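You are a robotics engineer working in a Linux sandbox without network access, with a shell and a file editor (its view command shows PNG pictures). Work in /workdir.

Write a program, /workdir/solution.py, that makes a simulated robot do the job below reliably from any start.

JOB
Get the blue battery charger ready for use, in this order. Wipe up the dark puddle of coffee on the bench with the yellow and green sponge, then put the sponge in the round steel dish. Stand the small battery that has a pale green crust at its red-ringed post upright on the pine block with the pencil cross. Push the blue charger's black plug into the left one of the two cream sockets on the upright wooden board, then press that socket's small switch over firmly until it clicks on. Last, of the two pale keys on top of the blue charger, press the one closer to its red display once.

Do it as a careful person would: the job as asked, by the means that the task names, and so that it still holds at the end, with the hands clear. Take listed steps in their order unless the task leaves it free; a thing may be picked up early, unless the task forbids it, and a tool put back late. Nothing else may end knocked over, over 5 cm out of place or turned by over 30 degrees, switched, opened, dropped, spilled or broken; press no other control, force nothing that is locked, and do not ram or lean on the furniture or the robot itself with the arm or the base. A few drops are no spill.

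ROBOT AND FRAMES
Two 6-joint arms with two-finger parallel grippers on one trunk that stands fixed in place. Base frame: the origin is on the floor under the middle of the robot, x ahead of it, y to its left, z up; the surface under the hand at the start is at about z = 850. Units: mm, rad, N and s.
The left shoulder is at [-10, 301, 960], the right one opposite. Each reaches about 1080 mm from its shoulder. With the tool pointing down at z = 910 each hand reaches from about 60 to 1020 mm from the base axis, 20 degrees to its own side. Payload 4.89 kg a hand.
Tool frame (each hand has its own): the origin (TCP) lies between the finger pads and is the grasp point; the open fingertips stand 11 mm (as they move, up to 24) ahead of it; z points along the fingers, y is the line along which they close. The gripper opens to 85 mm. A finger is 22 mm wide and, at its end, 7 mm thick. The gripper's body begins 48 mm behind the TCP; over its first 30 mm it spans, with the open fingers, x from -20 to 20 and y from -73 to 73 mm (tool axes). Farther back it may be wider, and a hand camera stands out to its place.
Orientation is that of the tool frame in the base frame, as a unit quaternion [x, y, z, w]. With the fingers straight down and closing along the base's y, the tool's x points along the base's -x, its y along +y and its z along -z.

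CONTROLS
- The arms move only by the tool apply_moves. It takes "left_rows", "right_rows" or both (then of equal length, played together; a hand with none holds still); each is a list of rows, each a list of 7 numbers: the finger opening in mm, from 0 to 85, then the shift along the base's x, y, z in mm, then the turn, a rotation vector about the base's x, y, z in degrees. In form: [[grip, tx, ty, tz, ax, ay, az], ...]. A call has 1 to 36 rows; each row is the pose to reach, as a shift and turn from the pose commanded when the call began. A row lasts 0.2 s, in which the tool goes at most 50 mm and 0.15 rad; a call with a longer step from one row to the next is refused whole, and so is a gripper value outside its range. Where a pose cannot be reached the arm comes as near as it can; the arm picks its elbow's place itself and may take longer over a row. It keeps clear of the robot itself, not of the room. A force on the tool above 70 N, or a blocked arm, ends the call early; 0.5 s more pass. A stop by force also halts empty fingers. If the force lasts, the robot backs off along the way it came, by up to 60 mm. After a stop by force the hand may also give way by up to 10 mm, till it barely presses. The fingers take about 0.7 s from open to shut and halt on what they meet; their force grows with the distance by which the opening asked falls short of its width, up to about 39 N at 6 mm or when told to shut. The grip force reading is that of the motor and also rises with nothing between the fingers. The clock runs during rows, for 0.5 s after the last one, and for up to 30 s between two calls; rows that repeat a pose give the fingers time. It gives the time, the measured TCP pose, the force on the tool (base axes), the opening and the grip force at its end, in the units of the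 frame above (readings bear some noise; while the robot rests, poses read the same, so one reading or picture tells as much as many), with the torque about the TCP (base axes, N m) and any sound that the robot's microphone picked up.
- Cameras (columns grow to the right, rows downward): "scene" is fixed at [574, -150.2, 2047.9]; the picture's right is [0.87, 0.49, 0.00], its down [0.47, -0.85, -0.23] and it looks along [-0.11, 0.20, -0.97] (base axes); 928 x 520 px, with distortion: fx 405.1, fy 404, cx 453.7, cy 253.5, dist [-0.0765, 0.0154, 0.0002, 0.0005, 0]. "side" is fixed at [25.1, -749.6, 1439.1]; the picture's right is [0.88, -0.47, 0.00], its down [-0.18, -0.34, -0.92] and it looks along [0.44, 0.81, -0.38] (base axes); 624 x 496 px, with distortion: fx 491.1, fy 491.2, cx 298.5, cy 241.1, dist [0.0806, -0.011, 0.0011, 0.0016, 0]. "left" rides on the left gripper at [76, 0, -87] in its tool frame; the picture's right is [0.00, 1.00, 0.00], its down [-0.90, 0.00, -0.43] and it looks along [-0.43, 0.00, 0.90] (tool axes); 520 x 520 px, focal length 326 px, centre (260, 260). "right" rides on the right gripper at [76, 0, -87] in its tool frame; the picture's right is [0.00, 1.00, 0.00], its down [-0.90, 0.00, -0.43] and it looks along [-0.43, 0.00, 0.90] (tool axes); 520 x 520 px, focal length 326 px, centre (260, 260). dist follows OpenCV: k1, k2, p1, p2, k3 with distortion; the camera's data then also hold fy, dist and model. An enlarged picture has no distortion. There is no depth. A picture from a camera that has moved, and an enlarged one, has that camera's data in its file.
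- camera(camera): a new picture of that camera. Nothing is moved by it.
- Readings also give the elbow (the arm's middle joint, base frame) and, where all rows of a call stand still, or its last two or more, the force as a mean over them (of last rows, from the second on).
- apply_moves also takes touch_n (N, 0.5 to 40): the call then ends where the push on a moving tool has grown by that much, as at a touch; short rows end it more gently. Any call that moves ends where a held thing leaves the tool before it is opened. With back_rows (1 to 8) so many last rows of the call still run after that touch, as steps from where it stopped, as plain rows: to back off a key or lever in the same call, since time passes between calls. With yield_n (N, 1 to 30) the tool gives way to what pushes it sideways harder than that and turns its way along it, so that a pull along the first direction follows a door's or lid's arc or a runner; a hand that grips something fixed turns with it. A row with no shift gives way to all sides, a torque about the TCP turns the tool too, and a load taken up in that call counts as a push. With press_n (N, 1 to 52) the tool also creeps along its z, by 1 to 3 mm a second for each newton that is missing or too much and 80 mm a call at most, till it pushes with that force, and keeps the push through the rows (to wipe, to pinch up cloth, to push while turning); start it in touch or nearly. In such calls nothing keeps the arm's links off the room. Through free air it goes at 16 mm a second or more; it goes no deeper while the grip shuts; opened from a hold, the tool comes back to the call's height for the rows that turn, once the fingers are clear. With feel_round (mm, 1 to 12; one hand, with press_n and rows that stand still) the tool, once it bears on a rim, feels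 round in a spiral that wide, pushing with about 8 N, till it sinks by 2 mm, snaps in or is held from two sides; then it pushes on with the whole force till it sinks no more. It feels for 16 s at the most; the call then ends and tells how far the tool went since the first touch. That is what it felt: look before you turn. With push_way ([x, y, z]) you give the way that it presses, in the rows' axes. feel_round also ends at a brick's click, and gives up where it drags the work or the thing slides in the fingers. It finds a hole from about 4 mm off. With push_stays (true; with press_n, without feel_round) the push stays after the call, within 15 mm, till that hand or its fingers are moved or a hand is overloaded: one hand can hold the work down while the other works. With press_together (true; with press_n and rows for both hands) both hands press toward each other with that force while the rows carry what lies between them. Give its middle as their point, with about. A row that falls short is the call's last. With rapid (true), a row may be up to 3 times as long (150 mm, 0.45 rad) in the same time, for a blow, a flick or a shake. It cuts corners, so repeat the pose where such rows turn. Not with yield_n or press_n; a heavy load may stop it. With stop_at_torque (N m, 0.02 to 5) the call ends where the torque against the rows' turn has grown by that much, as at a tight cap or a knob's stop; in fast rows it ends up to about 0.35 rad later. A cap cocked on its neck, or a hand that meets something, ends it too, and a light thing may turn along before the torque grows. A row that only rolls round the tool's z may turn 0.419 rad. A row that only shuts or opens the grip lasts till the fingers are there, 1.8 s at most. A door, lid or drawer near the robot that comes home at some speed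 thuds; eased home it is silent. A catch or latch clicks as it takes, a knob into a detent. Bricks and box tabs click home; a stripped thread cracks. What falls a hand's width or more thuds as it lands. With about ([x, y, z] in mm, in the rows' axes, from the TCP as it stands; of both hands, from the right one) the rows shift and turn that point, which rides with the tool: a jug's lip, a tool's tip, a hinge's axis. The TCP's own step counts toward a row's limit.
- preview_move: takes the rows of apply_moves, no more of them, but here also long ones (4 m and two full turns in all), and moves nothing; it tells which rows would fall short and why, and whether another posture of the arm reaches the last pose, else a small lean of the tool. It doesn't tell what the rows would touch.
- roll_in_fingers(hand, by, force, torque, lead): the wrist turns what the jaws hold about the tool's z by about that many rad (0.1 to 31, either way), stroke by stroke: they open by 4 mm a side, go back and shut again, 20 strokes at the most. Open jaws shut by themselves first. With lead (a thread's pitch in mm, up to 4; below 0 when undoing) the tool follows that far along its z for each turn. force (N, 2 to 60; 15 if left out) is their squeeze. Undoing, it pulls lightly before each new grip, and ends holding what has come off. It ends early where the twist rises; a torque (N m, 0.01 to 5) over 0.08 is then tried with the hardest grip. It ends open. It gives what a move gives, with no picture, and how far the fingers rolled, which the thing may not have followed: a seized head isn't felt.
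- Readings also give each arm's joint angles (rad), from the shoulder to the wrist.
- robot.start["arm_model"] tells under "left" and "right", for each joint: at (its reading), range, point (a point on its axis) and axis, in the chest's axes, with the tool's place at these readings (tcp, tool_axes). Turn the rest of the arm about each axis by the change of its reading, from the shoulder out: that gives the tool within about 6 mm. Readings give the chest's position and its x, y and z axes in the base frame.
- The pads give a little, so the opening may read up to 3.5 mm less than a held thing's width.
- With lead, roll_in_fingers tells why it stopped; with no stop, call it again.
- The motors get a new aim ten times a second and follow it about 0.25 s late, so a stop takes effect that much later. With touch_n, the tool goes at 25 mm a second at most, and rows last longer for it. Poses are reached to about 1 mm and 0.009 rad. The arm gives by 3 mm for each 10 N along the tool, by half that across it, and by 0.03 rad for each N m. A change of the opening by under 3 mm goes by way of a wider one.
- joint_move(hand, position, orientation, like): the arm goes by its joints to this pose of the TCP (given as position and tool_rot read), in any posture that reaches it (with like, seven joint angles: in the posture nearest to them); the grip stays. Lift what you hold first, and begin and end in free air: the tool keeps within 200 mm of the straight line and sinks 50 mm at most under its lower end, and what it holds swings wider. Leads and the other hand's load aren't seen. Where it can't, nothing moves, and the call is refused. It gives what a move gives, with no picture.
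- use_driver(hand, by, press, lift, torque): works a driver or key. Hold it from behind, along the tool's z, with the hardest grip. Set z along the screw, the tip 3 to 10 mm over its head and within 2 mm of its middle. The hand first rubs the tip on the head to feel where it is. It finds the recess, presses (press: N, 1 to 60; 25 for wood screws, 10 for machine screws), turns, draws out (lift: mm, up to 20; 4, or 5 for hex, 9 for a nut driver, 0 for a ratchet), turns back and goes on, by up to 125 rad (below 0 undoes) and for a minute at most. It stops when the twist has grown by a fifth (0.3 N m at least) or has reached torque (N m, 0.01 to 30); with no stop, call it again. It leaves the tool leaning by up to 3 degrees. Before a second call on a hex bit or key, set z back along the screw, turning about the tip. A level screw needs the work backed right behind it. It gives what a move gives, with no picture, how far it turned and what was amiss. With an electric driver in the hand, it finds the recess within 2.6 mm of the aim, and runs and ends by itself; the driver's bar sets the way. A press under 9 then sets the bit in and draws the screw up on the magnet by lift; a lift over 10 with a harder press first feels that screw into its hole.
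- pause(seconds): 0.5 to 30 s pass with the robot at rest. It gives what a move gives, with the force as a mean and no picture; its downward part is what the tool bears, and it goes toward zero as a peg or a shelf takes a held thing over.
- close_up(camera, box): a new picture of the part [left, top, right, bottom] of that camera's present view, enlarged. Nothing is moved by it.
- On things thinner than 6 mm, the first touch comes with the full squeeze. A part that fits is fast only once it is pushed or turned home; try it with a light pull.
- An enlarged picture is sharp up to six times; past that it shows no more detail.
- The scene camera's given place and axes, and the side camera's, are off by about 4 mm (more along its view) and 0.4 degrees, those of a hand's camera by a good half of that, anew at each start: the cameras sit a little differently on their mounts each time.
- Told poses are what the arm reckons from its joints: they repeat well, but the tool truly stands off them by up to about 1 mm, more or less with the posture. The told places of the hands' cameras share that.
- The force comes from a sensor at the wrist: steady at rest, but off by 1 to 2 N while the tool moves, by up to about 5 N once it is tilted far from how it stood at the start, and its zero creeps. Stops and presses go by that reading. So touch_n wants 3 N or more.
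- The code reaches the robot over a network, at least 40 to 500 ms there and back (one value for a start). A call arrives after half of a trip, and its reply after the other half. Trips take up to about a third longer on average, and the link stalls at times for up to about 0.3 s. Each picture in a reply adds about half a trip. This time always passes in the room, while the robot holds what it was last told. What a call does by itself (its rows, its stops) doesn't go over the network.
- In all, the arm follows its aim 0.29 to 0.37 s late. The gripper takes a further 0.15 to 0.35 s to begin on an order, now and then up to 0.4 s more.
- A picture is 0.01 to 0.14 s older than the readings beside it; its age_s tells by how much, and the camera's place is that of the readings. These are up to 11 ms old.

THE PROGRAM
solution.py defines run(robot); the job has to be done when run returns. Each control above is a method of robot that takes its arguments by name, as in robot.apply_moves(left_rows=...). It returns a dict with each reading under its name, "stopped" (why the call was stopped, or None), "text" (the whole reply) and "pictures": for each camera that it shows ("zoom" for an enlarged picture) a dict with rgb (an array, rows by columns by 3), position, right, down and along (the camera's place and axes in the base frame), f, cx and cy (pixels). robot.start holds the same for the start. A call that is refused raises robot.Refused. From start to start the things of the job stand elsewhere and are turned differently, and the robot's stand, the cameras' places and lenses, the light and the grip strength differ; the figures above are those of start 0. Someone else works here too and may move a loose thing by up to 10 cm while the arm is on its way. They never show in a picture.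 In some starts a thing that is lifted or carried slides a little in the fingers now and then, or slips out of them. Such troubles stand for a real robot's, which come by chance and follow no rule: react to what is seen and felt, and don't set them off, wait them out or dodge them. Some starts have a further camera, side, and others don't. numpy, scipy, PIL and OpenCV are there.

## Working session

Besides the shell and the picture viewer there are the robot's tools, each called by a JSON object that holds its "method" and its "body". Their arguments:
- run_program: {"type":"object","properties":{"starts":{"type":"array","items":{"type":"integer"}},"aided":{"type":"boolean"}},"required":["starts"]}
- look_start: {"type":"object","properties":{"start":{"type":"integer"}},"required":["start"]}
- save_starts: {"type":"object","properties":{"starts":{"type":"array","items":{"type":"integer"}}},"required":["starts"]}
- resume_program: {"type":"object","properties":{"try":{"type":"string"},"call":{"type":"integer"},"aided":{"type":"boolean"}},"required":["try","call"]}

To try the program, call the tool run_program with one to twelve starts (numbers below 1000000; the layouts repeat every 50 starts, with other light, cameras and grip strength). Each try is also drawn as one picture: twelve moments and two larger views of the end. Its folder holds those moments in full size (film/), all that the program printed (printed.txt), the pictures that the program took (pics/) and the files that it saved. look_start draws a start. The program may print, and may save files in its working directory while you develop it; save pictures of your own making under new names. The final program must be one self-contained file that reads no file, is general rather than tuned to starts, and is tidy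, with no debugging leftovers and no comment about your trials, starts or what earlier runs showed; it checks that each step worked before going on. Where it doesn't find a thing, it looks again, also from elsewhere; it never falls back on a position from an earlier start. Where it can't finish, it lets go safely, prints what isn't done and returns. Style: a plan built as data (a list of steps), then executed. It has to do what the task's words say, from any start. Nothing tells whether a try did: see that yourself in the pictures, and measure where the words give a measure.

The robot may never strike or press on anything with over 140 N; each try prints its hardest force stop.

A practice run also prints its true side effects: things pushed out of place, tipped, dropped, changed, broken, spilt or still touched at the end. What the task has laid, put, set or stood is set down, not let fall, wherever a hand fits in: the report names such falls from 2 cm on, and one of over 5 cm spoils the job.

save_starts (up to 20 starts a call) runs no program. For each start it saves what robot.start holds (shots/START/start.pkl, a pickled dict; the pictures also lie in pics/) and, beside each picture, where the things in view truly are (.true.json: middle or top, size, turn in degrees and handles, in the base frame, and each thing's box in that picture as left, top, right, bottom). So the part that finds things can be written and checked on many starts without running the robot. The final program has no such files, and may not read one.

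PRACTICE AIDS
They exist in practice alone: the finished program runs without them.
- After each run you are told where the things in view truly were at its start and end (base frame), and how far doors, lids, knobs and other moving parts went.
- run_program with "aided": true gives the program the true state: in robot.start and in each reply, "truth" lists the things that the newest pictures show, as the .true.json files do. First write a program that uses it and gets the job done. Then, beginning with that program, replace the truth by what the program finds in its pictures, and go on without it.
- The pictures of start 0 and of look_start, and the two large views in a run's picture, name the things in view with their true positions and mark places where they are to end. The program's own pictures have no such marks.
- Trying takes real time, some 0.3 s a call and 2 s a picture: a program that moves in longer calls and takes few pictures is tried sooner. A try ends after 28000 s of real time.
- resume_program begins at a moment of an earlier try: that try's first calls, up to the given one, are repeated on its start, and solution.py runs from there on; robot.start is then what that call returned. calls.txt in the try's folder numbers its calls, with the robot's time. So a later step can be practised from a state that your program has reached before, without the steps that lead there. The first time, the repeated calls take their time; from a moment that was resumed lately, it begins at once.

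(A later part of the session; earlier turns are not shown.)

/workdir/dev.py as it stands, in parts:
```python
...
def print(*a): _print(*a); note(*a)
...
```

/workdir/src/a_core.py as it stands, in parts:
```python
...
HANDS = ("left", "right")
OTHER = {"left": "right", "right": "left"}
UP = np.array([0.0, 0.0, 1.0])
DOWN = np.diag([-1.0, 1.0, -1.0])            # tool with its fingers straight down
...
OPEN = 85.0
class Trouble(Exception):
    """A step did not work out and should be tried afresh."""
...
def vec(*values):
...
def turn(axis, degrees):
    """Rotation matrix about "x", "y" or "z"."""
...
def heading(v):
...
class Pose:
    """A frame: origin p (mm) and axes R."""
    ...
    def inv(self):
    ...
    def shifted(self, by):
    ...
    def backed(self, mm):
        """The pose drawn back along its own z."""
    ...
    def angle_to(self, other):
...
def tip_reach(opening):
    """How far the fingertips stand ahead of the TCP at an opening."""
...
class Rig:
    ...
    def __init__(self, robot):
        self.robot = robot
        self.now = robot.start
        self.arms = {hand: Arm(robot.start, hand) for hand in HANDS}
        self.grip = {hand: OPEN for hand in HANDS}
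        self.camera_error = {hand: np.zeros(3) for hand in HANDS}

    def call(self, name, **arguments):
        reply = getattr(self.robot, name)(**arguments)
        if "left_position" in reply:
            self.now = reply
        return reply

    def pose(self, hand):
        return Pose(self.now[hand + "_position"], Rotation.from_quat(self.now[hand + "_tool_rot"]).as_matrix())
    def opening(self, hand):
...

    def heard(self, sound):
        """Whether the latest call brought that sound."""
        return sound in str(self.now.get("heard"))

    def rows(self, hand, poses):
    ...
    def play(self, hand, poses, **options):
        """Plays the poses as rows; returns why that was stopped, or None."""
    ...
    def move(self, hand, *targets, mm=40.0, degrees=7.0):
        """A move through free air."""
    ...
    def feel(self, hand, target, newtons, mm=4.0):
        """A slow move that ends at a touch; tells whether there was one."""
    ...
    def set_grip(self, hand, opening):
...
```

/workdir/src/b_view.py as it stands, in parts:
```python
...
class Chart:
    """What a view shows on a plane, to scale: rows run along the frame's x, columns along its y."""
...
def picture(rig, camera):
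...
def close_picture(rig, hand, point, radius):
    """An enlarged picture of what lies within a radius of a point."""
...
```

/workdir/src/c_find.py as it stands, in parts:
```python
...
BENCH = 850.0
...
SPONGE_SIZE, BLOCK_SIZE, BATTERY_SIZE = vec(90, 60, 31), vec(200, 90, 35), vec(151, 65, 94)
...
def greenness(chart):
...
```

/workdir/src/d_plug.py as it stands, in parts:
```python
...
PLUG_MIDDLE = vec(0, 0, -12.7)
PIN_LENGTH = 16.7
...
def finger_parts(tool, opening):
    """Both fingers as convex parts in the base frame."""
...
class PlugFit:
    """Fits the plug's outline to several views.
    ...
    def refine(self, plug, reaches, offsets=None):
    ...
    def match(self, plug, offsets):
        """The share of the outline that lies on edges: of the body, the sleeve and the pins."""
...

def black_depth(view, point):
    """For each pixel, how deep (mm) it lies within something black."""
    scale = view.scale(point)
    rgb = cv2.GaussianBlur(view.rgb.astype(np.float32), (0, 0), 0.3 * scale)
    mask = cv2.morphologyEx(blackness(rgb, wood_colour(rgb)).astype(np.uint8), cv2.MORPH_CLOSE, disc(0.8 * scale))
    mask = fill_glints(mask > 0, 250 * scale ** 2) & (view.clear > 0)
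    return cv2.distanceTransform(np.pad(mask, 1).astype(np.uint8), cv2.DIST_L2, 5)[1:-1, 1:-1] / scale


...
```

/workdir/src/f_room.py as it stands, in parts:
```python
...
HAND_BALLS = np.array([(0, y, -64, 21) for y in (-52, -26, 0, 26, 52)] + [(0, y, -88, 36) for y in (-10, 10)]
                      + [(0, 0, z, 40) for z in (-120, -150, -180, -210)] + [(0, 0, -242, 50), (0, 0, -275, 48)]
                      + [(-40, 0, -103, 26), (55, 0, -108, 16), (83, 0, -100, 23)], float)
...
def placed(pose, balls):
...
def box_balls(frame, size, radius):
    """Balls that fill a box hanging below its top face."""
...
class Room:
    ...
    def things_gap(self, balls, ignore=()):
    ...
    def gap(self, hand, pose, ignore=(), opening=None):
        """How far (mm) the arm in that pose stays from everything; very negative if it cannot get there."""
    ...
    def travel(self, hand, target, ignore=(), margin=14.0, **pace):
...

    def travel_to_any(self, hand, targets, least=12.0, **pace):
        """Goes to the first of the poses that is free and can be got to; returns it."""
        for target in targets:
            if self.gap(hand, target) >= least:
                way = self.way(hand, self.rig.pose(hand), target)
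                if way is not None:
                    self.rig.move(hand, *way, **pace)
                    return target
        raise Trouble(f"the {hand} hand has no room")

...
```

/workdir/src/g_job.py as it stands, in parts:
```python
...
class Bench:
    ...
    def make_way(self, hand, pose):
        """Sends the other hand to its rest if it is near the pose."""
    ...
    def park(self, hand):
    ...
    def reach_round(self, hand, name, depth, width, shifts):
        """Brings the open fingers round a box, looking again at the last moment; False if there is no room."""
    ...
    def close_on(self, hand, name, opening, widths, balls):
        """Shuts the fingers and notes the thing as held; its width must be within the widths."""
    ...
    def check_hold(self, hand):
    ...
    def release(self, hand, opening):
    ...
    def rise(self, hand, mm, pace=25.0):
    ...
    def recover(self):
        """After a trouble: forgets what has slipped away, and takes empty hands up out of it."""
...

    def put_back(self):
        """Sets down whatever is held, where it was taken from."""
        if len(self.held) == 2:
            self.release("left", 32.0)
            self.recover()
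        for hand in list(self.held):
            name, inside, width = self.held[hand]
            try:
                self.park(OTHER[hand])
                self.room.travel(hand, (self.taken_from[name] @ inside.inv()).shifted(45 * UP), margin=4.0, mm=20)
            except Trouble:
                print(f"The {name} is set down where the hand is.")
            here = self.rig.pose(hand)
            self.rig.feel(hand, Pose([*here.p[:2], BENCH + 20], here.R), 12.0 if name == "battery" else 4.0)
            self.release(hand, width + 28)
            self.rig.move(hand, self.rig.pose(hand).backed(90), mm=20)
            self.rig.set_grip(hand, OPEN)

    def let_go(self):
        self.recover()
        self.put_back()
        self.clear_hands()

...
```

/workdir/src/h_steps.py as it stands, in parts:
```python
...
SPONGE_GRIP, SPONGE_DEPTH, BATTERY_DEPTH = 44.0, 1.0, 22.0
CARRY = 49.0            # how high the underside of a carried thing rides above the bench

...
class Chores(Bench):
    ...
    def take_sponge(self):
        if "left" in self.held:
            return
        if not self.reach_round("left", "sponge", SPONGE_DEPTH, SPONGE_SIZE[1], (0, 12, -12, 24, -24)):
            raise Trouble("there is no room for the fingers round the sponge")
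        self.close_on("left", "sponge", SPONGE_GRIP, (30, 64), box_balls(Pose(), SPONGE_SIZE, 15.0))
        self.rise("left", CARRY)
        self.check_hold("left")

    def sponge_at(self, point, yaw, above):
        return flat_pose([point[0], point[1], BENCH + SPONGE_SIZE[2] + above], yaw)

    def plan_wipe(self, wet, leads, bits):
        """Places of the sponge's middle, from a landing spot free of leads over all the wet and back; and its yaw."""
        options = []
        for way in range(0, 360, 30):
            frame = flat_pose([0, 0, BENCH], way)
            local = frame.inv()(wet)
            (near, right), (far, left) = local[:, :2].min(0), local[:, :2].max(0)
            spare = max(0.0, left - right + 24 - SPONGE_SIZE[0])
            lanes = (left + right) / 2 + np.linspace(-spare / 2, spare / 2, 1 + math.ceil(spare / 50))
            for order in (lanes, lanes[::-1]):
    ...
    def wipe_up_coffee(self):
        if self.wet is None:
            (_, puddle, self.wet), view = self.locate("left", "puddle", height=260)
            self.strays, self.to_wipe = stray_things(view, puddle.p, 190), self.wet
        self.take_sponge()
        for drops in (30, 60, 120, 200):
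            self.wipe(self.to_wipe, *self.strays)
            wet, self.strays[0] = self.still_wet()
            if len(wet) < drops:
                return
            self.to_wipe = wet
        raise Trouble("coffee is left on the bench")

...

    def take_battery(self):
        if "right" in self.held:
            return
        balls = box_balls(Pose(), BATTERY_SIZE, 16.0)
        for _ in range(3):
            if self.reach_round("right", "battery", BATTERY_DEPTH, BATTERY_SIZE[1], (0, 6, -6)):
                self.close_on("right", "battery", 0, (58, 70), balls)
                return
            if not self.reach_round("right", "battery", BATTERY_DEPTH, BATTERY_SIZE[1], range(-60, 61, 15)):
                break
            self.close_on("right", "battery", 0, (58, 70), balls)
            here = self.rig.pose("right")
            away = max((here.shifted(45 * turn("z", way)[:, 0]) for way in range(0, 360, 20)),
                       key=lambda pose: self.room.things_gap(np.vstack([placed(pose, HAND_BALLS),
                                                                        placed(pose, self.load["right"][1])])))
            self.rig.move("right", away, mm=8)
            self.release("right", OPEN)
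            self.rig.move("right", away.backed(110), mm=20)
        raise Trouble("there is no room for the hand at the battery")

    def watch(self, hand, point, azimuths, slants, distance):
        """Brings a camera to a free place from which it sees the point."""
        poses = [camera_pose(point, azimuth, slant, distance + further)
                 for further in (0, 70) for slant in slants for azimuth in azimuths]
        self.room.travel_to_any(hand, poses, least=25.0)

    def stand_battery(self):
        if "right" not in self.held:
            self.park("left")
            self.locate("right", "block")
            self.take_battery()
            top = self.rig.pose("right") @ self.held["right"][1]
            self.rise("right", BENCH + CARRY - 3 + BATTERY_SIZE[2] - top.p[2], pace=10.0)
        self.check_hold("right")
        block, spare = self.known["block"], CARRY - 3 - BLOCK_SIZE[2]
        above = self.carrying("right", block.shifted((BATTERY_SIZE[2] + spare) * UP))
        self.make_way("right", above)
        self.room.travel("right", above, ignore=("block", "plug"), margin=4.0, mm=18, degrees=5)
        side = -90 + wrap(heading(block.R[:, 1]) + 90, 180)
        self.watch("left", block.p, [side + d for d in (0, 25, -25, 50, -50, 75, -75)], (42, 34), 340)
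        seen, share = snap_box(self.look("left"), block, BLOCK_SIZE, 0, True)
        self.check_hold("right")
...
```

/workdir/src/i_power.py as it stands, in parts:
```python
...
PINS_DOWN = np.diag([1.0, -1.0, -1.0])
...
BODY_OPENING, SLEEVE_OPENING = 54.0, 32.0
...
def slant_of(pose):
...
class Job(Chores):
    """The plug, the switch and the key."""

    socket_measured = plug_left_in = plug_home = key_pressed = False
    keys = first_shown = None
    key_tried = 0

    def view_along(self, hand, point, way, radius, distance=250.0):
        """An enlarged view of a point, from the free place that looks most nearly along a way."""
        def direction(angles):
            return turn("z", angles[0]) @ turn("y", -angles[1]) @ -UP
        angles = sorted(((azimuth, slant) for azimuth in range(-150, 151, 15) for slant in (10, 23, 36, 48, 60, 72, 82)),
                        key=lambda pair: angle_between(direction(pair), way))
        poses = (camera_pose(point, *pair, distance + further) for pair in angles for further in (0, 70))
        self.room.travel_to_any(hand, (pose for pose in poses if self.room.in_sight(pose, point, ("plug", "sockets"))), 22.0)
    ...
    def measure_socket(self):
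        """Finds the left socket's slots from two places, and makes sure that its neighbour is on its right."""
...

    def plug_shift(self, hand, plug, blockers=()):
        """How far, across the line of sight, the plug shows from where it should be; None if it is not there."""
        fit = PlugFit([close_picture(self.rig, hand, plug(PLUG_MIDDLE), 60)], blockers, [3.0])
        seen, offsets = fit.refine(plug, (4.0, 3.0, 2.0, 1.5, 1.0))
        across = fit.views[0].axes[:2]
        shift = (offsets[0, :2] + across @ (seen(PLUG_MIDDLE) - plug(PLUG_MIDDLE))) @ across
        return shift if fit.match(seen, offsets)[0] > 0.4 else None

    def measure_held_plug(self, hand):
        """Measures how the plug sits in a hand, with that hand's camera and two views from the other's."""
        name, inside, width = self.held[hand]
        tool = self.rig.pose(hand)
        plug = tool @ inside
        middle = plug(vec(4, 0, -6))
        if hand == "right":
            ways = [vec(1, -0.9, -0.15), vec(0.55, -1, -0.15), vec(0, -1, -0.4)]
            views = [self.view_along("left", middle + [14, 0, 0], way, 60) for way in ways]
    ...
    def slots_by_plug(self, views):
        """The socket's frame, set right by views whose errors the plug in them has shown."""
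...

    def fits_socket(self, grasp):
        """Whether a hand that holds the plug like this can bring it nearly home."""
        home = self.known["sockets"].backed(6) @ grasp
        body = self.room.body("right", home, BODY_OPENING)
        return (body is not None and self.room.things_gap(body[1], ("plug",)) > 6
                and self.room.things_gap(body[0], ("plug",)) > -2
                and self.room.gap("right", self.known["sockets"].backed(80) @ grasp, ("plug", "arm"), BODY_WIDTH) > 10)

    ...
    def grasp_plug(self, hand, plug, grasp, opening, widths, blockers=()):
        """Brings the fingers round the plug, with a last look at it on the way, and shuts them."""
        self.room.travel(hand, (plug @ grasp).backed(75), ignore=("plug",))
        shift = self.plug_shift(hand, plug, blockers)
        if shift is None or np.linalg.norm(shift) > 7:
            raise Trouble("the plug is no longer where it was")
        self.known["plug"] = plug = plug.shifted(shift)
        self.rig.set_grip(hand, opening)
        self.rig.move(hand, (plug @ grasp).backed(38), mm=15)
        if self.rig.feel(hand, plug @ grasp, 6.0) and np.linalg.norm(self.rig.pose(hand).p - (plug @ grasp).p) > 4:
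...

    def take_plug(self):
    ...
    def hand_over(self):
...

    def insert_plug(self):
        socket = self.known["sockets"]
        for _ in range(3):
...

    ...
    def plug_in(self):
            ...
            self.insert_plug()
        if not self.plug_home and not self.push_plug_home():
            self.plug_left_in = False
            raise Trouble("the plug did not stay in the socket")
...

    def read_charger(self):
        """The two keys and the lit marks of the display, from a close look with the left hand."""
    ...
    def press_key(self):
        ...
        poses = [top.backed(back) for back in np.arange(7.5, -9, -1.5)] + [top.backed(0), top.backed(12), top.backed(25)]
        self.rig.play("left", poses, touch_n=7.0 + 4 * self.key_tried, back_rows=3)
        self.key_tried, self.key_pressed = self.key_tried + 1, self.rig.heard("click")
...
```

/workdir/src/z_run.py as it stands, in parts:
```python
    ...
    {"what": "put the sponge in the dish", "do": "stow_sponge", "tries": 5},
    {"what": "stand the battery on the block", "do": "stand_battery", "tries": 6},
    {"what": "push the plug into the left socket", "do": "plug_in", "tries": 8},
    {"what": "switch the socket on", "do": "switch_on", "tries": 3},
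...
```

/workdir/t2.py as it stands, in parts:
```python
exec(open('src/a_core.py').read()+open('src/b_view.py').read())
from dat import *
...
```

```bash
cd /workdir && cat src/b_view.py src/c_find.py
```

```text
# ---------------------------------------------------------------- pictures

PAD_RIM, PAD_TIP, PAD_HEEL = (1.3, 6.6), 7.5, -29.8


class View:
    """A picture together with its camera."""

    FINGERS = np.array([[0, 400], [25, 380], [48, 335], [76, 296], [158, 296], [160, 400], [132, 456],
                        [388, 456], [360, 400], [362, 296], [444, 296], [472, 335], [495, 380], [520, 400],
                        [520, 520], [0, 520]], float)

    def __init__(self, picture, mount_error=None):
        self.rgb = picture["rgb"]
        self.at = np.array(picture["position"], float)
        self.axes = np.array([picture["right"], picture["down"], picture["along"]], float)
        self.f = vec(picture["f"], picture.get("fy") or picture["f"])
        self.centre = vec(picture["cx"], picture["cy"]) - 0.5
        self.dist = np.array(picture["dist"] if picture.get("dist") is not None else [0.0] * 5, float)
        self.clear = np.ones(self.rgb.shape[:2], np.uint8)
        if mount_error is not None:
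            self.at += (CAMERA_AXES @ mount_error) @ self.axes
            outline = (self.FINGERS - CAMERA_PX / 2) / CAMERA_F * self.f + self.centre
            cv2.fillPoly(self.clear, [np.round(outline).astype(np.int32)], 0)

    def project(self, points):
        local = (np.asarray(points, float) - self.at) @ self.axes.T
        xy = local[..., :2] / np.maximum(local[..., 2:], 1.0)
        if self.dist.any():
            r2 = np.minimum((xy ** 2).sum(-1, keepdims=True), 4.0)
            xy = xy * (1 + self.dist[0] * r2 + self.dist[1] * r2 ** 2)
        return xy * self.f + self.centre

    def rays(self, pixels):
        xy = seen = (np.asarray(pixels, float) - self.centre) / self.f
        for _ in range(8 if self.dist.any() else 0):
            r2 = (xy ** 2).sum(-1, keepdims=True)
            xy = seen / (1 + self.dist[0] * r2 + self.dist[1] * r2 ** 2)
        rays = xy @ self.axes[:2] + self.axes[2]
        return rays / np.linalg.norm(rays, axis=-1, keepdims=True)

    def on_plane(self, pixels, point, normal=UP):
        rays = self.rays(pixels)
        return self.at + rays * (((point - self.at) @ normal) / (rays @ normal))[..., None]

    def scale(self, point):
        """Pixels per mm at a point."""
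        return self.f[0] / max((point - self.at) @ self.axes[2], 1.0)

    def hide(self, solid):
        """Marks what a convex solid covers as not seen."""
        cv2.fillConvexPoly(self.clear, cv2.convexHull(np.clip(self.project(solid), -1e4, 1e4).astype(np.int32)), 0)

    def hide_balls(self, balls):
        for ball in balls[(balls[:, :3] - self.at) @ self.axes[2] > balls[:, 3]]:
            column, row = np.clip(self.project(ball[:3]), -1e4, 1e4).astype(int).tolist()
            cv2.circle(self.clear, (column, row), int(ball[3] * self.scale(ball[:3])), 0, -1)

    def sees(self, points):
        return sample(self.clear, self.project(points), cv2.INTER_NEAREST) > 0


def sample(image, pixels, method=cv2.INTER_LINEAR):
    """The image's values at an array of (column, row) places; zero outside."""
    flat = np.asarray(pixels, np.float32).reshape(-1, 2)
    width = 1024
    padded = np.zeros((-(-len(flat) // width) * width, 2), np.float32)
    padded[:len(flat)] = np.clip(flat, -1e4, 1e4)
    values = cv2.remap(image, padded.reshape(-1, width, 2), None, method)
    return values.reshape((-1,) + image.shape[2:])[:len(flat)].reshape(np.shape(pixels)[:-1] + image.shape[2:])


class Chart:
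    """What a view shows on a plane, to scale: rows run along the frame's x, columns along its y."""

    def __init__(self, view, frame, half, mm):
        self.frame, self.mm = frame, mm
        self.half = np.broadcast_to(np.array(half, float), 2)
        shape = (2 * self.half / mm).astype(int) + 1
        self.points = self.place(np.stack(np.meshgrid(np.arange(shape[1]), np.arange(shape[0])), -1))
        pixels = view.project(self.points)
        blur = 0.4 * mm * view.scale(frame.p)
        source = cv2.GaussianBlur(view.rgb, (0, 0), blur) if blur > 0.5 else view.rgb
        self.rgb = sample(source, pixels).astype(np.float32)
        self.seen = ndimage.binary_erosion(sample(view.clear, pixels, cv2.INTER_NEAREST) > 0, border_value=1)
        self.wood = wood_colour(self.rgb)
        self.tint = self.rgb / self.wood

    def place(self, pixels):
        xy = np.asarray(pixels, float)[..., ::-1] * self.mm - self.half
        return self.frame(np.concatenate([xy, np.zeros_like(xy[..., :1])], -1))

    def pixel(self, points):
        return ((self.frame.inv()(points)[..., :2] + self.half) / self.mm)[..., ::-1]


def camera_pose(target, azimuth, slant, distance):
    """Tool pose whose camera looks at the target, heading along azimuth, slant degrees off straight down."""
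    R = turn("z", azimuth) @ turn("y", 25.5 - slant) @ DOWN
    return Pose(target - R @ (CAMERA_AT + distance * CAMERA_AXES[2]), R)


def picture(rig, camera):
    return View(rig.call("camera", camera=camera)["pictures"][camera], rig.camera_error.get(camera))


def close_picture(rig, hand, point, radius):
    """An enlarged picture of what lies within a radius of a point."""
    local = CAMERA_AXES @ (rig.pose(hand).inv()(point) - CAMERA_AT)
    side = int(np.clip(2 * CAMERA_F * radius / max(local[2], 1.0), 86, CAMERA_PX))
    corner = np.clip(CAMERA_PX / 2 + CAMERA_F * local[:2] / max(local[2], 1.0) - side / 2, 0, CAMERA_PX - side)
    left, top = int(corner[0]), int(corner[1])
    reply = rig.call("close_up", camera=hand, box=[left, top, left + side, top + side])
    return View(reply["pictures"]["zoom"], rig.camera_error[hand])


def edge_offsets(tones, pixels, normals, reach, signs):
    """For each point, how far along its normal (pixels) the clearest edge lies, and how clear it is.

    A sign of 1 asks for an edge that is brighter outside, -1 for one that is darker, 0 for either."""
    steps = np.arange(-reach - 1, reach + 1.01, 0.5)
    sideways = normals[:, ::-1] * [1, -1]
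    line = pixels[:, None] + steps[None, :, None] * normals[:, None]
    profile = sum(sample(tones, line + s * sideways[:, None], cv2.INTER_LINEAR) for s in (-1.5, 0, 1.5)) / 3
    slope = (profile[:, 4:] - profile[:, :-4]).reshape(len(pixels), len(steps) - 4, -1)
    steps = steps[2:-2]
    size = np.linalg.norm(slope, axis=2) / math.sqrt(slope.shape[2])
    size = np.where(signs[:, None] * slope[..., :2].sum(2) < 0, 0, size)
    best = np.clip((np.sqrt(size) * np.exp(-0.5 * (steps / (0.9 * reach)) ** 2)).argmax(1), 1, len(steps) - 2)
    before, peak, after = (size[np.arange(len(pixels)), best + d] for d in (-1, 0, 1))
    refine = np.clip(0.5 * (before - after) / np.minimum(before - 2 * peak + after, -1e-6), -1, 1)
    return steps[best] + 0.5 * refine, peak


def log_tones(view, blur=1.0):
    return cv2.GaussianBlur(np.log(view.rgb.astype(np.float32) + 25), (0, 0), blur)


def disc(radius):
    size = 2 * max(int(round(radius)), 1) + 1
    return cv2.getStructuringElement(cv2.MORPH_ELLIPSE, (size, size))


def fill_glints(mask, largest):
    holes, count = ndimage.label(~mask)
    return mask | (np.bincount(holes.ravel(), minlength=count + 1) < largest)[holes]


def wood_colour(rgb):
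    """The typical colour of the brown pixels."""
    pixels = rgb.reshape(-1, 3).astype(np.float32)[::7]
    brown = pixels[(pixels[:, 0] > 1.4 * pixels[:, 2] + 6) & (pixels[:, 1] > 0.45 * pixels[:, 0])]
    return np.median(brown, 0) if len(brown) > 50 else vec(120, 78, 42)


def blackness(rgb, wood):
    """Where a picture shows something black or dark grey rather than the wood, whose colour is given."""
    red, blue = rgb[..., 0] / wood[0], rgb[..., 2] / wood[2]
    return (red < 0.25 + 0.38 * blue) & (red < 0.95) & (blue < 2.2 * red + 1.0)


def snap(view, outline, values, reaches, spread, tolerance=1.2):
    """Adjusts values till the outline lies on the picture's edges; also gives the share of it that does.

    outline(values) gives points, outward directions and edge signs; spread is how far each value may stray."""
    tones, first, spread = log_tones(view, 0.8), np.array(values, float), np.array(spread, float)
    values, share = first, 0.0
    for reach in reaches:
        points, outward, signs = outline(values)
        pixels, seen = view.project(points), view.sees(points)
        if seen.sum() < 8:
            return values, 0.0
        along = view.project(points + 0.1 * outward[1]) - pixels
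        normals = along[:, ::-1] * [1, -1] / np.linalg.norm(along, axis=1, keepdims=True)
        normals *= np.sign(((view.project(points + 0.1 * outward[0]) - pixels) * normals).sum(1, keepdims=True))
        rows = np.stack([((view.project(outline(values + 0.01 * d)[0]) - pixels) * normals).sum(1) / 0.01
                         for d in np.eye(len(values))], 1)
        gaps, clarity = edge_offsets(tones, pixels, normals, reach, signs)
        weights, noise, step = seen * np.clip(clarity / 0.1, 0, 1), max(0.2 * reach, 0.5), np.zeros(len(values))
        for width in (3.0, 1.5, 1.0, 1.0):
            w = weights / (1 + ((gaps - rows @ step) / (width * noise)) ** 2) / noise ** 2
            step = np.linalg.solve((rows.T * w) @ rows + np.diag(spread ** -2.0),
                                   (rows.T * w) @ gaps + (first - values) / spread ** 2)
        values = values + step
        share = float((weights * (np.abs(gaps - rows @ step) < tolerance)).sum() / seen.sum())
    return values, share


def edge_points(segments, spacing):
    """Points, (outward, along) directions and signs for segments given as (start, end, outward, sign)."""
    points, outward, along, signs = [], [], [], []
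    for start, end, out, sign in segments:
        start, end = np.array(start, float), np.array(end, float)
        for t in np.linspace(0, 1, max(2, int(np.linalg.norm(end - start) / spacing) + 1)):
            points.append(start + t * (end - start)), outward.append(out), along.append(unit(end - start))
            signs.append(sign)
    return np.array(points), np.array([outward, along], float), np.array(signs, float)


def mount_error(picture_data, opening):
    """How far a hand camera sits from its told place (tool axes), judged by the pale rims of the open pads."""
    view = View({**picture_data, "position": CAMERA_AT, "right": CAMERA_AXES[0], "down": CAMERA_AXES[1],
                 "along": CAMERA_AXES[2]})
    segments = []
    for side in (-1, 1):
        inner, outer = side * (opening / 2 + PAD_RIM[0]), side * (opening / 2 + PAD_RIM[1])
        segments += [((11, inner, 4), (11, inner, -24), (0, -side, 0), -1),
                     ((11, outer, -6), (11, outer, -22), (0, side, 0), -1),
                     ((11, inner + side, PAD_TIP), (11, outer - side, PAD_TIP), (0, 0, 1), 0),
                     ((11, inner - side, PAD_HEEL), (11, outer - 3.5 * side, PAD_HEEL), (0, 0, -1), -1)]
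    points, ways, signs = edge_points(segments, 0.7)
    span = np.arange(-9, 9.1, 0.6)
    errors = np.stack(np.meshgrid(span, span, span), -1).reshape(-1, 1, 3)
    tones = log_tones(view, 1.2).mean(2)
    pale, dark = (sample(tones, view.project((points + d * ways[0])[::3] - errors)) for d in (-1.2, 1.2))
    contrast = np.where(signs[::3] == 0, np.abs(pale - dark), pale - dark)
    rough = errors[np.clip(contrast, -0.3, 0.4).sum(1).argmax(), 0]
    return snap(view, lambda error: (points - error, ways, signs), rough, (3, 2, 2), [5, 5, 5])


# ---------------------------------------------------------------- finding things on the bench

BENCH = 850.0
BENCH_AREA = (vec(450, 60, BENCH), (280, 700))      # middle and half sizes of the part within reach
SPONGE_SIZE, BLOCK_SIZE, BATTERY_SIZE = vec(90, 60, 31), vec(200, 90, 35), vec(151, 65, 94)
DISH_RADIUS, DISH_HEIGHT, DISH_FLOOR = 74.0, 42.0, 14.0


def ramp(values, low, high):
    return np.clip((values - low) / (high - low), 0, 1)


def flat_pose(point, yaw):
    return Pose(point, turn("z", yaw))


def chart_at(view, height, area):
    middle, half = area
    return Chart(view, Pose([middle[0], middle[1], height]), half, 2.5 if np.max(half) > 250 else 1.6)


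def shape_scores(chart, likeness, depth, band):
    """How well a shape fits at each place: alike within, unlike around. depth: mm inside its outline, as a kernel."""
    score, shown = 0, 1
    for part, wanted in (((depth > 1) & (depth < 2 * band), likeness), ((depth < -2) & (depth > -band), 1 - likeness)):
        kernel = part.astype(np.float32) / part.sum()
        seen, hits = (cv2.filter2D(image.astype(np.float32), -1, kernel, borderType=cv2.BORDER_CONSTANT)
                      for image in (chart.seen, wanted * chart.seen))
        score, shown = score + hits / np.maximum(seen, 0.05), np.minimum(shown, seen)
    return (score - 1) * ramp(shown, 0.05, 0.4) * (0.9 + 0.1 * shown)


def kernel_grid(chart, radius):
    span = np.arange(-int(radius / chart.mm), int(radius / chart.mm) + 1) * chart.mm
    return np.meshgrid(span, span, indexing="ij")


def best_rectangle(chart, likeness, size, allowed=True, band=12.0):
    """The pose and score of the rectangle that best covers what is alike."""
    x, y = kernel_grid(chart, np.hypot(*size[:2]) / 2 + band)
    best = (-1.0, None)
    for yaw in range(0, 180, 4):
        c, s = turn("z", yaw)[:2, 0]
        depth = np.minimum(size[0] / 2 - np.abs(c * x + s * y), size[1] / 2 - np.abs(c * y - s * x))
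        scores = shape_scores(chart, likeness, depth, band) * allowed
        at = np.unravel_index(scores.argmax(), scores.shape)
        if scores[at] > best[0]:
            best = (float(scores[at]), flat_pose(chart.points[at], yaw))
    return best


def snap_box(view, top, size, sign, silhouette):
    """Refines the pose of a box's top face on its edges; with silhouette, a side in view counts by its foot."""
    eye, segments = top.inv()(view.at), []
    for axis in (0, 1):
        for side in (-1, 1):
            out, along = side * np.eye(3)[axis], np.eye(3)[1 - axis]
            middle = out * size[axis] / 2
            if silhouette and (eye - middle) @ out > 0:
                middle = middle - UP * size[2]
            half = along * (size[1 - axis] / 2 - 9)
            segments.append((middle - half, middle + half, out, sign))
    points, ways, signs = edge_points(segments, 3.0)

    def outline(values):
        pose = flat_pose([values[0], values[1], top.p[2]], values[2])
        return pose(points), ways @ pose.R.T, signs
    reach = max(4.0, 6 * view.scale(top.p))
    values, share = snap(view, outline, [*top.p[:2], heading(top.R[:, 0])], (reach, 0.6 * reach, 3, 2), [8, 8, 8])
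    return flat_pose([values[0], values[1], top.p[2]], values[2]), share


def blobs(chart, mask, thinnest, sizes):
    """The patches of a mask, without its thin parts, whose areas (square mm) lie within the sizes."""
    labels, count = ndimage.label(cv2.morphologyEx((mask & chart.seen).astype(np.uint8), cv2.MORPH_OPEN,
                                                   disc(thinnest / 2 / chart.mm)))
    areas = np.bincount(labels.ravel(), minlength=count + 1) * chart.mm ** 2
    return [labels == label for label in range(1, count + 1) if sizes[0] < areas[label] < sizes[1]]


def greenness(chart):
    return ramp(chart.tint[..., 1] / (chart.tint[..., 0] + 0.02), 1.7, 2.1) * (chart.rgb[..., 1] > 1.1 * chart.rgb[..., 2])


def find_sponge(view, area, floor=BENCH):
    """Like the other finders: (score, pose of the top face), or None."""
    chart = chart_at(view, floor + SPONGE_SIZE[2], area)
    red, green, blue = np.moveaxis(chart.tint + 0.02, -1, 0)
    yellowness = ramp(green / red, 1.25, 1.4) * ramp(green / blue, 0.95, 1.15) * ramp(green, 1.2, 1.6)
    for likeness in (greenness(chart), yellowness):
        score, top = best_rectangle(chart, likeness, SPONGE_SIZE, band=10.0)
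        if score > 0.62:
            return score, snap_box(view, top, SPONGE_SIZE - [1, 1, 0], 0, False)[0]
    return None


def find_block(view, area):
    chart = chart_at(view, BENCH + BLOCK_SIZE[2], area)
    red, green, blue = np.moveaxis(chart.tint + 0.02, -1, 0)
    around = cv2.blur(np.clip(green, 0.5, 1.4) * chart.seen, (121, 121)) / (cv2.blur(chart.seen * 1.0, (121, 121)) + 1e-3)
    likeness = (ramp(green / (0.6 * around + 0.4), 1.05, 1.45) * ramp(green / red, 1.02, 1.12)
                * ramp(blue / red, 2.3, 1.9) * ramp(green / red, 1.7, 1.5))
    score, top = best_rectangle(chart, likeness, BLOCK_SIZE, band=16.0)
    if score < 0.4:
        return None
    top, share = snap_box(view, top, BLOCK_SIZE, 0, True)
    return (score, top) if share > 0.55 else None


def find_battery(view, area, floor=BENCH):
    """The black battery with a pale green crust beside a red ring."""
    chart = chart_at(view, floor + BATTERY_SIZE[2], area)
    red, green, blue = np.moveaxis(chart.tint + 0.02, -1, 0)
    black = blackness(chart.rgb, chart.wood)
    ringed = ndimage.distance_transform_edt(~((red > 1.7 * green) & (red > 0.7))) * chart.mm < 30
    pale = (green > 1.15) & (green > 1.3 * red) & (blue > 1.6 * red) & chart.seen
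    pale = cv2.morphologyEx(pale.astype(np.uint8), cv2.MORPH_OPEN, disc(4 / chart.mm))
    labels, count = ndimage.label(pale)
    best = None
    for label in range(1, count + 1):
        blob = labels == label
        away = ndimage.distance_transform_edt(~blob) * chart.mm
        greenish = (chart.rgb[..., 1] > chart.rgb[..., 2] * 1.06) & (green > 1.45 * red) & blob
        if not (450 < blob.sum() * chart.mm ** 2 < 2200 and greenish.sum() * chart.mm ** 2 > 120
                and ringed[blob].mean() > 0.3 and black[(away > 3) & (away < 11)].mean() > 0.4):
            continue
        offset = np.linalg.norm(chart.points - chart.points[blob].mean(0), axis=-1)
        likeness = fill_glints(black | (away < 5) | ((red > 1.7 * green) & (away < 30)), 900 / chart.mm ** 2)
        score, top = best_rectangle(chart, likeness * 1.0, BATTERY_SIZE, (offset > 18) & (offset < 52), band=10.0)
        if score > 0.4 and (best is None or score > best[0]):
            best = (score, snap_box(view, top, BATTERY_SIZE, 1, True)[0])
    return best


def fit_rim(view, near):
    """The dish's rim, by its edge alone, within a finger's width of a point: (share seen, pose), or None."""
    out = np.c_[ring(1.0, 120), np.zeros(120)]
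    ways = np.array([out, np.cross(UP, out)])
    tones, span = log_tones(view), np.arange(-16, 17, 1.5)
    places = near + np.stack(np.meshgrid(span, span, [0]), -1).reshape(-1, 1, 3)
    inner, outer = (sample(tones, view.project(places + radius * out)) for radius in (DISH_RADIUS - 1, DISH_RADIUS + 3))
    contrast = np.minimum(np.abs(inner - outer).mean(-1), 0.4) * view.sees(places + DISH_RADIUS * out)
    rough = places[contrast.sum(1).argmax(), 0]
    reach = max(4.0, 2.5 * view.scale(rough))
    values, share = snap(view, lambda v: (vec(*v, rough[2]) + DISH_RADIUS * out, ways, np.zeros(120)),
                         rough[:2], (reach, 0.7 * reach), [5, 5], max(1.2, 0.9 * view.scale(rough)))
    return (share, Pose([*values, rough[2]])) if share > 0.45 else None


def find_dish(view, area):
    chart = chart_at(view, BENCH + DISH_HEIGHT, area)
    red, green, blue = np.moveaxis(chart.tint + 0.02, -1, 0)
    steel = np.maximum(ramp(blue / red, 1.2, 1.65) * ramp(blue, 0.7, 1.1), greenness(chart))
    x, y = kernel_grid(chart, DISH_RADIUS + 24)
    scores = shape_scores(chart, steel, DISH_RADIUS - np.hypot(x, y), 24.0)
    at = np.unravel_index(scores.argmax(), scores.shape)
    rim = fit_rim(view, chart.points[at]) if scores[at] > 0.4 else None
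    return rim and (float(scores[at]), rim[1])


def wetness(chart):
    """Where the bench shows the deep red-brown of coffee."""
    red, green, blue = np.moveaxis(cv2.GaussianBlur(chart.tint.astype(np.float32), (0, 0), 1.0 / chart.mm) + 0.02, -1, 0)
    return (blue < 0.6 * red) & (green < 0.84 * red) & (green > 0.42 * red) & (green < 0.8) & (red > 0.3) & chart.seen


def beads(chart):
    """Where small drops of coffee show: much darker and redder than the bench just around them."""
    rgb = cv2.GaussianBlur(chart.rgb, (0, 0), 0.7 / chart.mm)
    around = cv2.medianBlur(rgb.astype(np.uint8), 2 * int(16 / chart.mm) + 1)
    red, green, blue = np.moveaxis((rgb + 2) / (around + 2.0), -1, 0)
    on_wood = (np.abs(np.log(around[..., 1] / chart.wood[1] + 0.01)) < 0.6) & (around[..., 0] > 1.2 * around[..., 1])
    return (green < 0.66) & (blue < 0.76 * red) & (green < 0.92 * red) & (red > 0.35) & on_wood & chart.seen


def find_puddle(view, area):
    """(score, pose at its middle, its points), or None."""
    chart = chart_at(view, BENCH, area)
    wet = wetness(chart).astype(np.uint8)
    cores = cv2.morphologyEx(wet, cv2.MORPH_OPEN, disc(7 / chart.mm))
    labels, count = ndimage.label(cv2.morphologyEx(cores, cv2.MORPH_CLOSE, disc(10 / chart.mm)))
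    best = None
    for label in range(1, count + 1):
        blob = labels == label
        away = ndimage.distance_transform_edt(~blob) * chart.mm
        size = blob.sum() * chart.mm ** 2
        around = (away > 4) & (away < 14) & chart.seen
        if not 1200 < size < 20000 or not around.any():
            continue
        blue = chart.tint[..., 2]
        score = (1 - np.median(blue[blob]) / np.median(blue[around])) * min(1.0, size / 3500)
        if score > 0.25 and (best is None or score > best[0]):
            points = chart.points[blob | ((away < 8) & (wet > 0))]
            best = (float(score), Pose((points.min(0) + points.max(0)) / 2), points)
    return best


def find_plugs(view, area, height=BENCH + 26):
    """Places of round black things of the plug's size that lie free, as (score, point), the likeliest first."""
    chart = chart_at(view, height, area)
    black = fill_glints(blackness(chart.rgb, chart.wood), 200 / chart.mm ** 2)
    x, y = kernel_grid(chart, 38)
    radius = np.hypot(x, y)
    scores = shape_scores(chart, black * 1.0, np.where(radius < 20, 17 - radius, np.minimum(0, 22 - radius)), 11.0)
    peaks = (scores == ndimage.maximum_filter(scores, int(40 / chart.mm))) & (scores > 0.45) & chart.seen
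    return sorted(zip(scores[peaks].tolist(), chart.points[peaks]), key=lambda found: -found[0])


def stray_things(view, point, half):
    """Points of the leads, and of small pale things, that lie round a point on the bench."""
    chart = Chart(view, Pose([*point[:2], BENCH + 10]), half, 1.5)
    red, green, _ = np.moveaxis(chart.tint + 0.02, -1, 0)
    leads = blobs(chart, blackness(chart.rgb, chart.wood), 2, (90, 1e6))
    bits = blobs(chart, (green > 1.6) & (red > 1.3), 15, (250, 1200))
    return [np.vstack([chart.points[blob][::5] for blob in found] + [np.full((1, 3), 9e3)]) for found in (leads, bits)]
```

```bash
cd /workdir && cp -r src /tmp/src_before && python3 - <<'E'
import re
def sub(path, old, new, count=1):
    s=open(path).read(); assert old in s, (path, old[:60]); open(path,'w').write(s.replace(old,new,count))
# --- sounds since listen()
sub('src/a_core.py','''        self.camera_error = {hand: np.zeros(3) for hand in HANDS}
''','''        self.camera_error = {hand: np.zeros(3) for hand in HANDS}
        self.sounds = ""
''')
sub('src/a_core.py','''            self.now = reply
        return reply
''','''            self.now = reply
            self.sounds += str(reply.get("heard") or "")
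        return reply
''')
sub('src/a_core.py','''    def heard(self, sound):
        """Whether the latest call brought that sound."""
        return sound in str(self.now.get("heard"))
''','''    def wrench(self, hand):
        """Force (N) and torque (N mm) on the tool."""
        return np.r_[self.now[hand + "_contact_force"], 1000 * np.array(self.now[hand + "_wrist_torque"])]

    def listen(self):
        self.sounds = ""

    def heard(self, sound):
        """Whether that sound has come since the robot began to listen."""
        return sound in self.sounds
''')
# --- plug_shift as a function of a view
sub('src/d_plug.py','''def black_depth(view, point):''','''def plug_shift(view, plug, blockers=()):
    """How far, across the line of sight, the plug shows from where it should be; None if it is not there."""
    fit = PlugFit([view], blockers, [3.0])
    seen, offsets = fit.refine(plug, (4.0, 3.0, 2.0, 1.5, 1.0))
    across = view.axes[:2]
    shift = (offsets[0, :2] + across @ (seen(PLUG_MIDDLE) - plug(PLUG_MIDDLE))) @ across
    return shift if fit.match(seen, offsets)[0] > 0.4 else None


def black_depth(view, point):''')
s=open('src/i_power.py').read()
a=s.index('    def plug_shift(self'); b=s.index('    def measure_held_plug')
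s=s[:a]+s[b:]
s=s.replace('shift = self.plug_shift(hand, plug, blockers)','shift = plug_shift(close_picture(self.rig, hand, plug(PLUG_MIDDLE), 60), plug, blockers)')
s=s.replace('''    def fits_socket(self, grasp):
        """Whether a hand that holds the plug like this can bring it nearly home."""
        home = self.known["sockets"].backed(6) @ grasp
        body = self.room.body("right", home, BODY_OPENING)
        return (body is not None and self''','''    def fits_socket(self, grasp, short=6.0):
        """Whether a hand that holds the plug like this can bring it to so many mm short of home."""
        home = self.known["sockets"].backed(short) @ grasp
        body = self.room.body("right", home, BODY_OPENING)
        return (body is not None and slant_of(home) < 70 and self''')
s=s.replace('''    socket_measured = plug_left_in = plug_home = key_pressed = False
    keys = first_shown = None
    key_tried = 0
''','''    socket_measured = plug_left_in = key_pressed = False
    keys = first_shown = None
    tries_in_hand = key_tried = 0

    def resting_poses(self, name):
        poses = super().resting_poses(name)
        if name == "plug":
            place, way = poses[0].p, heading(poses[0].R[:, 0])
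            poses += [Pose(place, turn("z", way + swing) @ turn("y", pitch) @ PINS_DOWN)
                      for pitch in (0, -25, 25) for swing in (0, 45, -45, 90, -90)]
        return poses
''')
a=s.index('    def insert_plug(self'); b=s.index('    def read_charger')
s=s[:a]+'''    def line_up(self):
        """Holds the plug before the slots and measures both; gives the socket's frame as it shows beside the plug."""
        for _ in range(4):
            before = self.held["right"][1]
            if not self.fits_socket(before.inv(), 11.0):
                self.put_back()
                raise Trouble("the plug has turned too far in the fingers")
            stage = self.known["sockets"].backed(46) @ before.inv()
            self.make_way("right", stage)
            self.room.travel("right", stage, mm=20, degrees=5)
            _, views = self.measure_held_plug("right")
            if before.angle_to(self.held["right"][1]) < 4.5:
                return self.slots_by_plug(views[:2])
        raise Trouble("the plug keeps turning in the fingers")

    def ease_pins_in(self, aim):
        """Creeps forward with the plug, feeling round if the pins land beside the slots; gives how deep they went."""
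        inside = self.held["right"][1]

        def depth():
            return PIN_LENGTH + (aim.inv() @ self.rig.pose("right") @ inside).p[2]

        def push(newtons, **search):
            self.rig.play("right", [self.rig.pose("right")] * 10, press_n=newtons, push_way=[1, 0, 0], **search)
        self.rig.move("right", aim.backed(PIN_LENGTH + 5) @ inside.inv(), mm=5)
        free = self.rig.wrench("right")[0]
        for _ in range(10):
            self.rig.play("right", [aim.backed(PIN_LENGTH - depth() - 1.4) @ inside.inv()])
            if depth() > 3 or free - self.rig.wrench("right")[0] > 3:
                break
        if depth() < 3:
            push(16.0, feel_round=1.5 + 0.5 * self.tries_in_hand)
        for newtons in (16.0, 22.0):
            if 2.5 < depth() < 9.5:
                push(newtons)
        return depth()

    def insert_plug(self):
        """Starts the plug in the socket and lets go of it once it is seen to be in."""
        aim = self.line_up()
        inside = self.held["right"][1]
        if self.room.gap("right", aim @ inside.inv(), ("plug", "sockets")) < 8:
            self.park("left")
        self.rig.listen()
        depth = self.ease_pins_in(aim)
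        self.check_hold("right")
        tool, shift = self.rig.pose("right"), None
        if depth > 6:
            view = self.view_along("left", aim(vec(0, 0, -15)), vec(0, -1, -0.4), 55)
            shift = plug_shift(view, tool @ inside, finger_parts(tool, self.rig.opening("right")))
        if not self.rig.heard("snap") and (shift is None or depth + shift[0] < 5):
            self.rig.move("right", tool.shifted([-depth - 25, 0, 0]), mm=5)
            raise Trouble("the pins did not go into the slots")
        self.release("right", BODY_OPENING)
        self.plug_left_in = True
        self.rig.move("right", tool.backed(70), mm=12)

    def push_plug_home(self):
        """Presses on the back of the plug with the shut fingers till it snaps in."""
        socket = self.known["sockets"]
        back = Pose(socket(vec(-3, 0, -25)), turn("y", -60) @ DOWN).backed(tip_reach(0))
        self.park("left")
        self.room.travel("right", back.shifted([-50, 0, 0]), ignore=("plug",))
        self.rig.set_grip("right", 0)
        for newtons in (28.0, 38.0, 48.0):
            self.rig.move("right", back.shifted([-24, 0, 0]), mm=10)
            self.rig.feel("right", back.shifted([16, 0, 0]), newtons, mm=2.0)
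            self.plug_left_in = self.rig.pose("right").p[0] < back.p[0] + 9
            if self.rig.heard("snap") or not self.plug_left_in:
                break
        self.rig.move("right", back.shifted([-50, 0, 0]), mm=15)
        if not self.plug_left_in:
            self.known["plug"] = Pose([socket.p[0] - 80, socket.p[1] + 40, BENCH + 17], DOWN)
            raise Trouble("the plug did not stay in the socket")
        self.known["plug"] = socket
        if not self.rig.heard("snap"):
            shift = plug_shift(self.view_along("left", socket(PLUG_MIDDLE), vec(0, -1, -0.4), 55), socket)
            if shift is None or shift[0] < -3:
                raise Trouble("the plug does not go home")

    def plug_in(self):
        if not self.socket_measured:
            self.measure_socket()
        if self.tries_in_hand >= 3:
            self.put_back()
        if not self.held and not self.plug_left_in:
            self.tries_in_hand = 0
            self.take_plug()
        if self.held:
            self.tries_in_hand += 1
        if "left" in self.held:
            if "right" not in self.held:
                self.hand_over()
            self.release("left", SLEEVE_OPENING)
            self.rig.move("left", self.rig.pose("left").backed(90), mm=15)
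            self.rig.set_grip("left", OPEN)
            self.park("left")
        if "right" in self.held:
            self.insert_plug()
        self.push_plug_home()

'''+s[b:]
s=s.replace('''            self.park("left")
            self.push_plug_home()
            raise Trouble("the charger's display stays dark")''','''            self.push_plug_home()
            raise Trouble("the charger's display stays dark")''')
s=s.replace('''        self.rig.play("left", poses, touch_n=7.0''','''        self.rig.listen()
        self.rig.play("left", poses, touch_n=7.0''')
open('src/i_power.py','w').write(s)
# --- put_back / set_down
s=open('src/g_job.py').read()
a=s.index('    def put_back(self'); b=s.index('    def let_go')
s=s[:a]+'''    def set_down(self, hand):
        """Lowers what the hand holds till it stands, lets go and draws back."""
        name, _, width = self.held[hand]
        here = self.rig.pose(hand)
        self.rig.feel(hand, Pose([*here.p[:2], BENCH + 20], here.R), 12.0 if name == "battery" else 4.0)
        self.release(hand, width + 28)
        self.rig.move(hand, self.rig.pose(hand).backed(90), mm=20)
        self.rig.set_grip(hand, OPEN)

    def resting_poses(self, name):
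        return [self.taken_from[name]]

    def put_back(self):
        """Sets down whatever is held, where it was taken from."""
        if len(self.held) == 2:
            self.release("left", 32.0)
            self.recover()
        for hand in list(self.held):
            name, inside, _ = self.held[hand]
            try:
                self.park(OTHER[hand])
                self.room.travel_to_any(hand, [(pose @ inside.inv()).shifted(45 * UP) for pose in self.resting_poses(name)],
                                        least=0.0, margin=4.0, mm=20)
            except Trouble:
                print(f"The {name} is set down where the hand is.")
            self.set_down(hand)

'''+s[b:]
open('src/g_job.py','w').write(s)
sub('src/f_room.py','''    def travel_to_any(self, hand, targets, least=12.0, **pace):''','''    def travel_to_any(self, hand, targets, least=12.0, margin=14.0, **pace):''')
sub('src/f_room.py','''                way = self.way(hand, self.rig.pose(hand), target)
''','''                way = self.way(hand, self.rig.pose(hand), target, margin=margin)
''')
sub('src/z_run.py','"do": "plug_in", "tries": 8','"do": "plug_in", "tries": 12')
# --- sponge in hand
sub('src/c_find.py','''def find_block(view, area):''','''def sponge_slide(view, top):
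    """How far along its length a held sponge sits from a pose, judged by its end under the camera; None if unseen."""
    toward = np.sign(top.inv()(view.at)[0])
    chart = Chart(view, top, (110, 70), 1.0)
    strip = slice(58, 83)
    green = (greenness(chart)[:, strip].mean(1) > 0.5)[::int(toward)]
    seen = chart.seen[:, strip].all(1)[::int(toward)]
    ends = np.flatnonzero(green[:-1] & seen[1:] & ~green[1:] & ndimage.binary_opening(green, np.ones(12))[:-1])
    return toward * (ends[-1] - 110 + 0.5 - SPONGE_SIZE[0] / 2) if len(ends) else None


def find_block(view, area):''')
sub('src/h_steps.py','''        self.rise("left", CARRY)
        self.check_hold("left")

''','''        self.rise("left", CARRY)
        self.measure_held_sponge()

    def measure_held_sponge(self):
        self.check_hold("left")
        name, inside, width = self.held["left"]
        slide = sponge_slide(picture(self.rig, "left"), self.rig.pose("left") @ inside)
        if slide is not None and abs(slide) > 5:
            inside = inside @ Pose([slide, 0, 0])
            self.held["left"], self.load["left"] = (name, inside, width), (name, placed(inside, SPONGE_BALLS))
            if np.linalg.norm(inside.p) > 32:
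                self.put_back()
                raise Trouble("the sponge is held too near its end")

''')
sub('src/h_steps.py','(30, 64), box_balls(Pose(), SPONGE_SIZE, 15.0))','(30, 64), SPONGE_BALLS)')
sub('src/h_steps.py','''CARRY = 49.0 ''','''SPONGE_BALLS, BATTERY_BALLS = box_balls(Pose(), SPONGE_SIZE, 15.0), box_balls(Pose(), BATTERY_SIZE, 16.0)
CARRY = 49.0 ''')
sub('src/h_steps.py','''            self.take_sponge()
        for _ in range(4):
            dish =''','''            self.take_sponge()
        else:
            self.measure_held_sponge()
        for _ in range(4):
            dish =''')
s=open('src/h_steps.py').read()
a=s.index('    def take_battery(self'); b=s.index('    def watch')
s=s[:a]+'''    def drag_battery_clear(self):
        """Takes the battery by whatever part the hand can reach, and slides it away from what stands near."""
        if not self.reach_round("right", "battery", BATTERY_DEPTH, BATTERY_SIZE[1], range(-60, 61, 15)):
            raise Trouble("there is no room for the hand at the battery")
        self.close_on("right", "battery", 0, (58, 70), BATTERY_BALLS)
        here, balls = self.rig.pose("right"), np.vstack([HAND_BALLS, self.load["right"][1]])
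        away = max((here.shifted(45 * turn("z", way)[:, 0]) for way in range(0, 360, 20)),
                   key=lambda pose: self.room.things_gap(placed(pose, balls)))
        self.rig.move("right", away, mm=8)
        self.release("right", OPEN)
        self.rig.move("right", away.backed(110), mm=20)

    def take_battery(self):
        """Lifts the battery by its middle; the torque on the wrist tells whether it hangs evenly."""
        if not self.reach_round("right", "battery", BATTERY_DEPTH, BATTERY_SIZE[1], (0, 6, -6)):
            self.drag_battery_clear()
            raise Trouble("the battery had to be moved clear first")
        empty = self.rig.wrench("right")
        self.close_on("right", "battery", 0, (58, 70), BATTERY_BALLS)
        self.rise("right", 20, pace=7.0)
        self.check_hold("right")
        load, inside = self.rig.wrench("right") - empty, self.held["right"][1]
        lever = self.rig.pose("right").R @ inside(-BATTERY_SIZE[2] / 2 * UP)
        off_centre = np.linalg.norm((load[3:] - np.cross(lever, load[:3]))[:2]) / max(-load[2], 8.0)
        if off_centre > 16:
            self.set_down("right")
            raise Trouble("the battery is not held by its middle")
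        top = self.rig.pose("right") @ inside
        self.rise("right", BENCH + CARRY - 3 + BATTERY_SIZE[2] - top.p[2], pace=10.0)

'''+s[b:]
s=s.replace('''            self.take_battery()
            top = self.rig.pose("right") @ self.held["right"][1]
            self.rise("right", BENCH + CARRY - 3 + BATTERY_SIZE[2] - top.p[2], pace=10.0)
''','''            self.take_battery()
''')
open('src/h_steps.py','w').write(s)
sub('src/z_run.py','"do": "stand_battery", "tries": 6','"do": "stand_battery", "tries": 8')
E
./build.sh; cat lib.py; grep -n "plug_home" src/*.py
```

```text
2079 solution.py
import glob,time,pickle
exec(''.join(open(f).read() for f in sorted(glob.glob('/workdir/src/*.py'))))
from dat import load,tile,S
def V(p): return View(p,p['err'])
def ks(D,pat):
    import re
    return [k for k in D if isinstance(k,int) and re.search(pat,D[k]['who'])]
def TR(p): return {t['name']:t for t in p['truth']}
def tool(p,h): return Pose(*p['tool'][h][:2])
def thaw(o):
    if isinstance(o,tuple) and len(o)==3 and isinstance(o[0],str) and o[0]=='POSE': return Pose(o[1],o[2])
    if isinstance(o,dict): return {k:thaw(v) for k,v in o.items()}
    if isinstance(o,(list,tuple)): return type(o)(thaw(v) for v in o)
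    return o
class Rob: pass
def put(J,h,P,opening=85.):
    J.rig.now=dict(J.rig.now); J.rig.now[h+'_position']=P.p; J.rig.now[h+'_tool_rot']=Rotation.from_matrix(P.R).as_quat(); J.rig.now[h+'_opening']=opening
def job_at(run,tag,nth=0):
    SS=pickle.load(open(f'runs/{run}/states.pkl','rb')); c,(t,blob)=[(c,v) for c,v in SS.items() if v[0]==tag][nth]; st=pickle.loads(blob)
    r=Rob(); r.start=pickle.load(open('shots/0/start.pkl','rb')); J=Job(r)
    for h in HANDS: J.rig.arms[h].__dict__.update(st['arms'][h]); put(J,h,REST[h])
    d=thaw(st['job']); J.known.update(d.pop('known')); J.load.update(d.pop('load')); J.__dict__.update(d); J.rig.camera_error=st['err']
    return J
src/i_power.py:326:    def push_plug_home(self):
src/i_power.py:368:        self.push_plug_home()
src/i_power.py:399:            self.push_plug_home()
```

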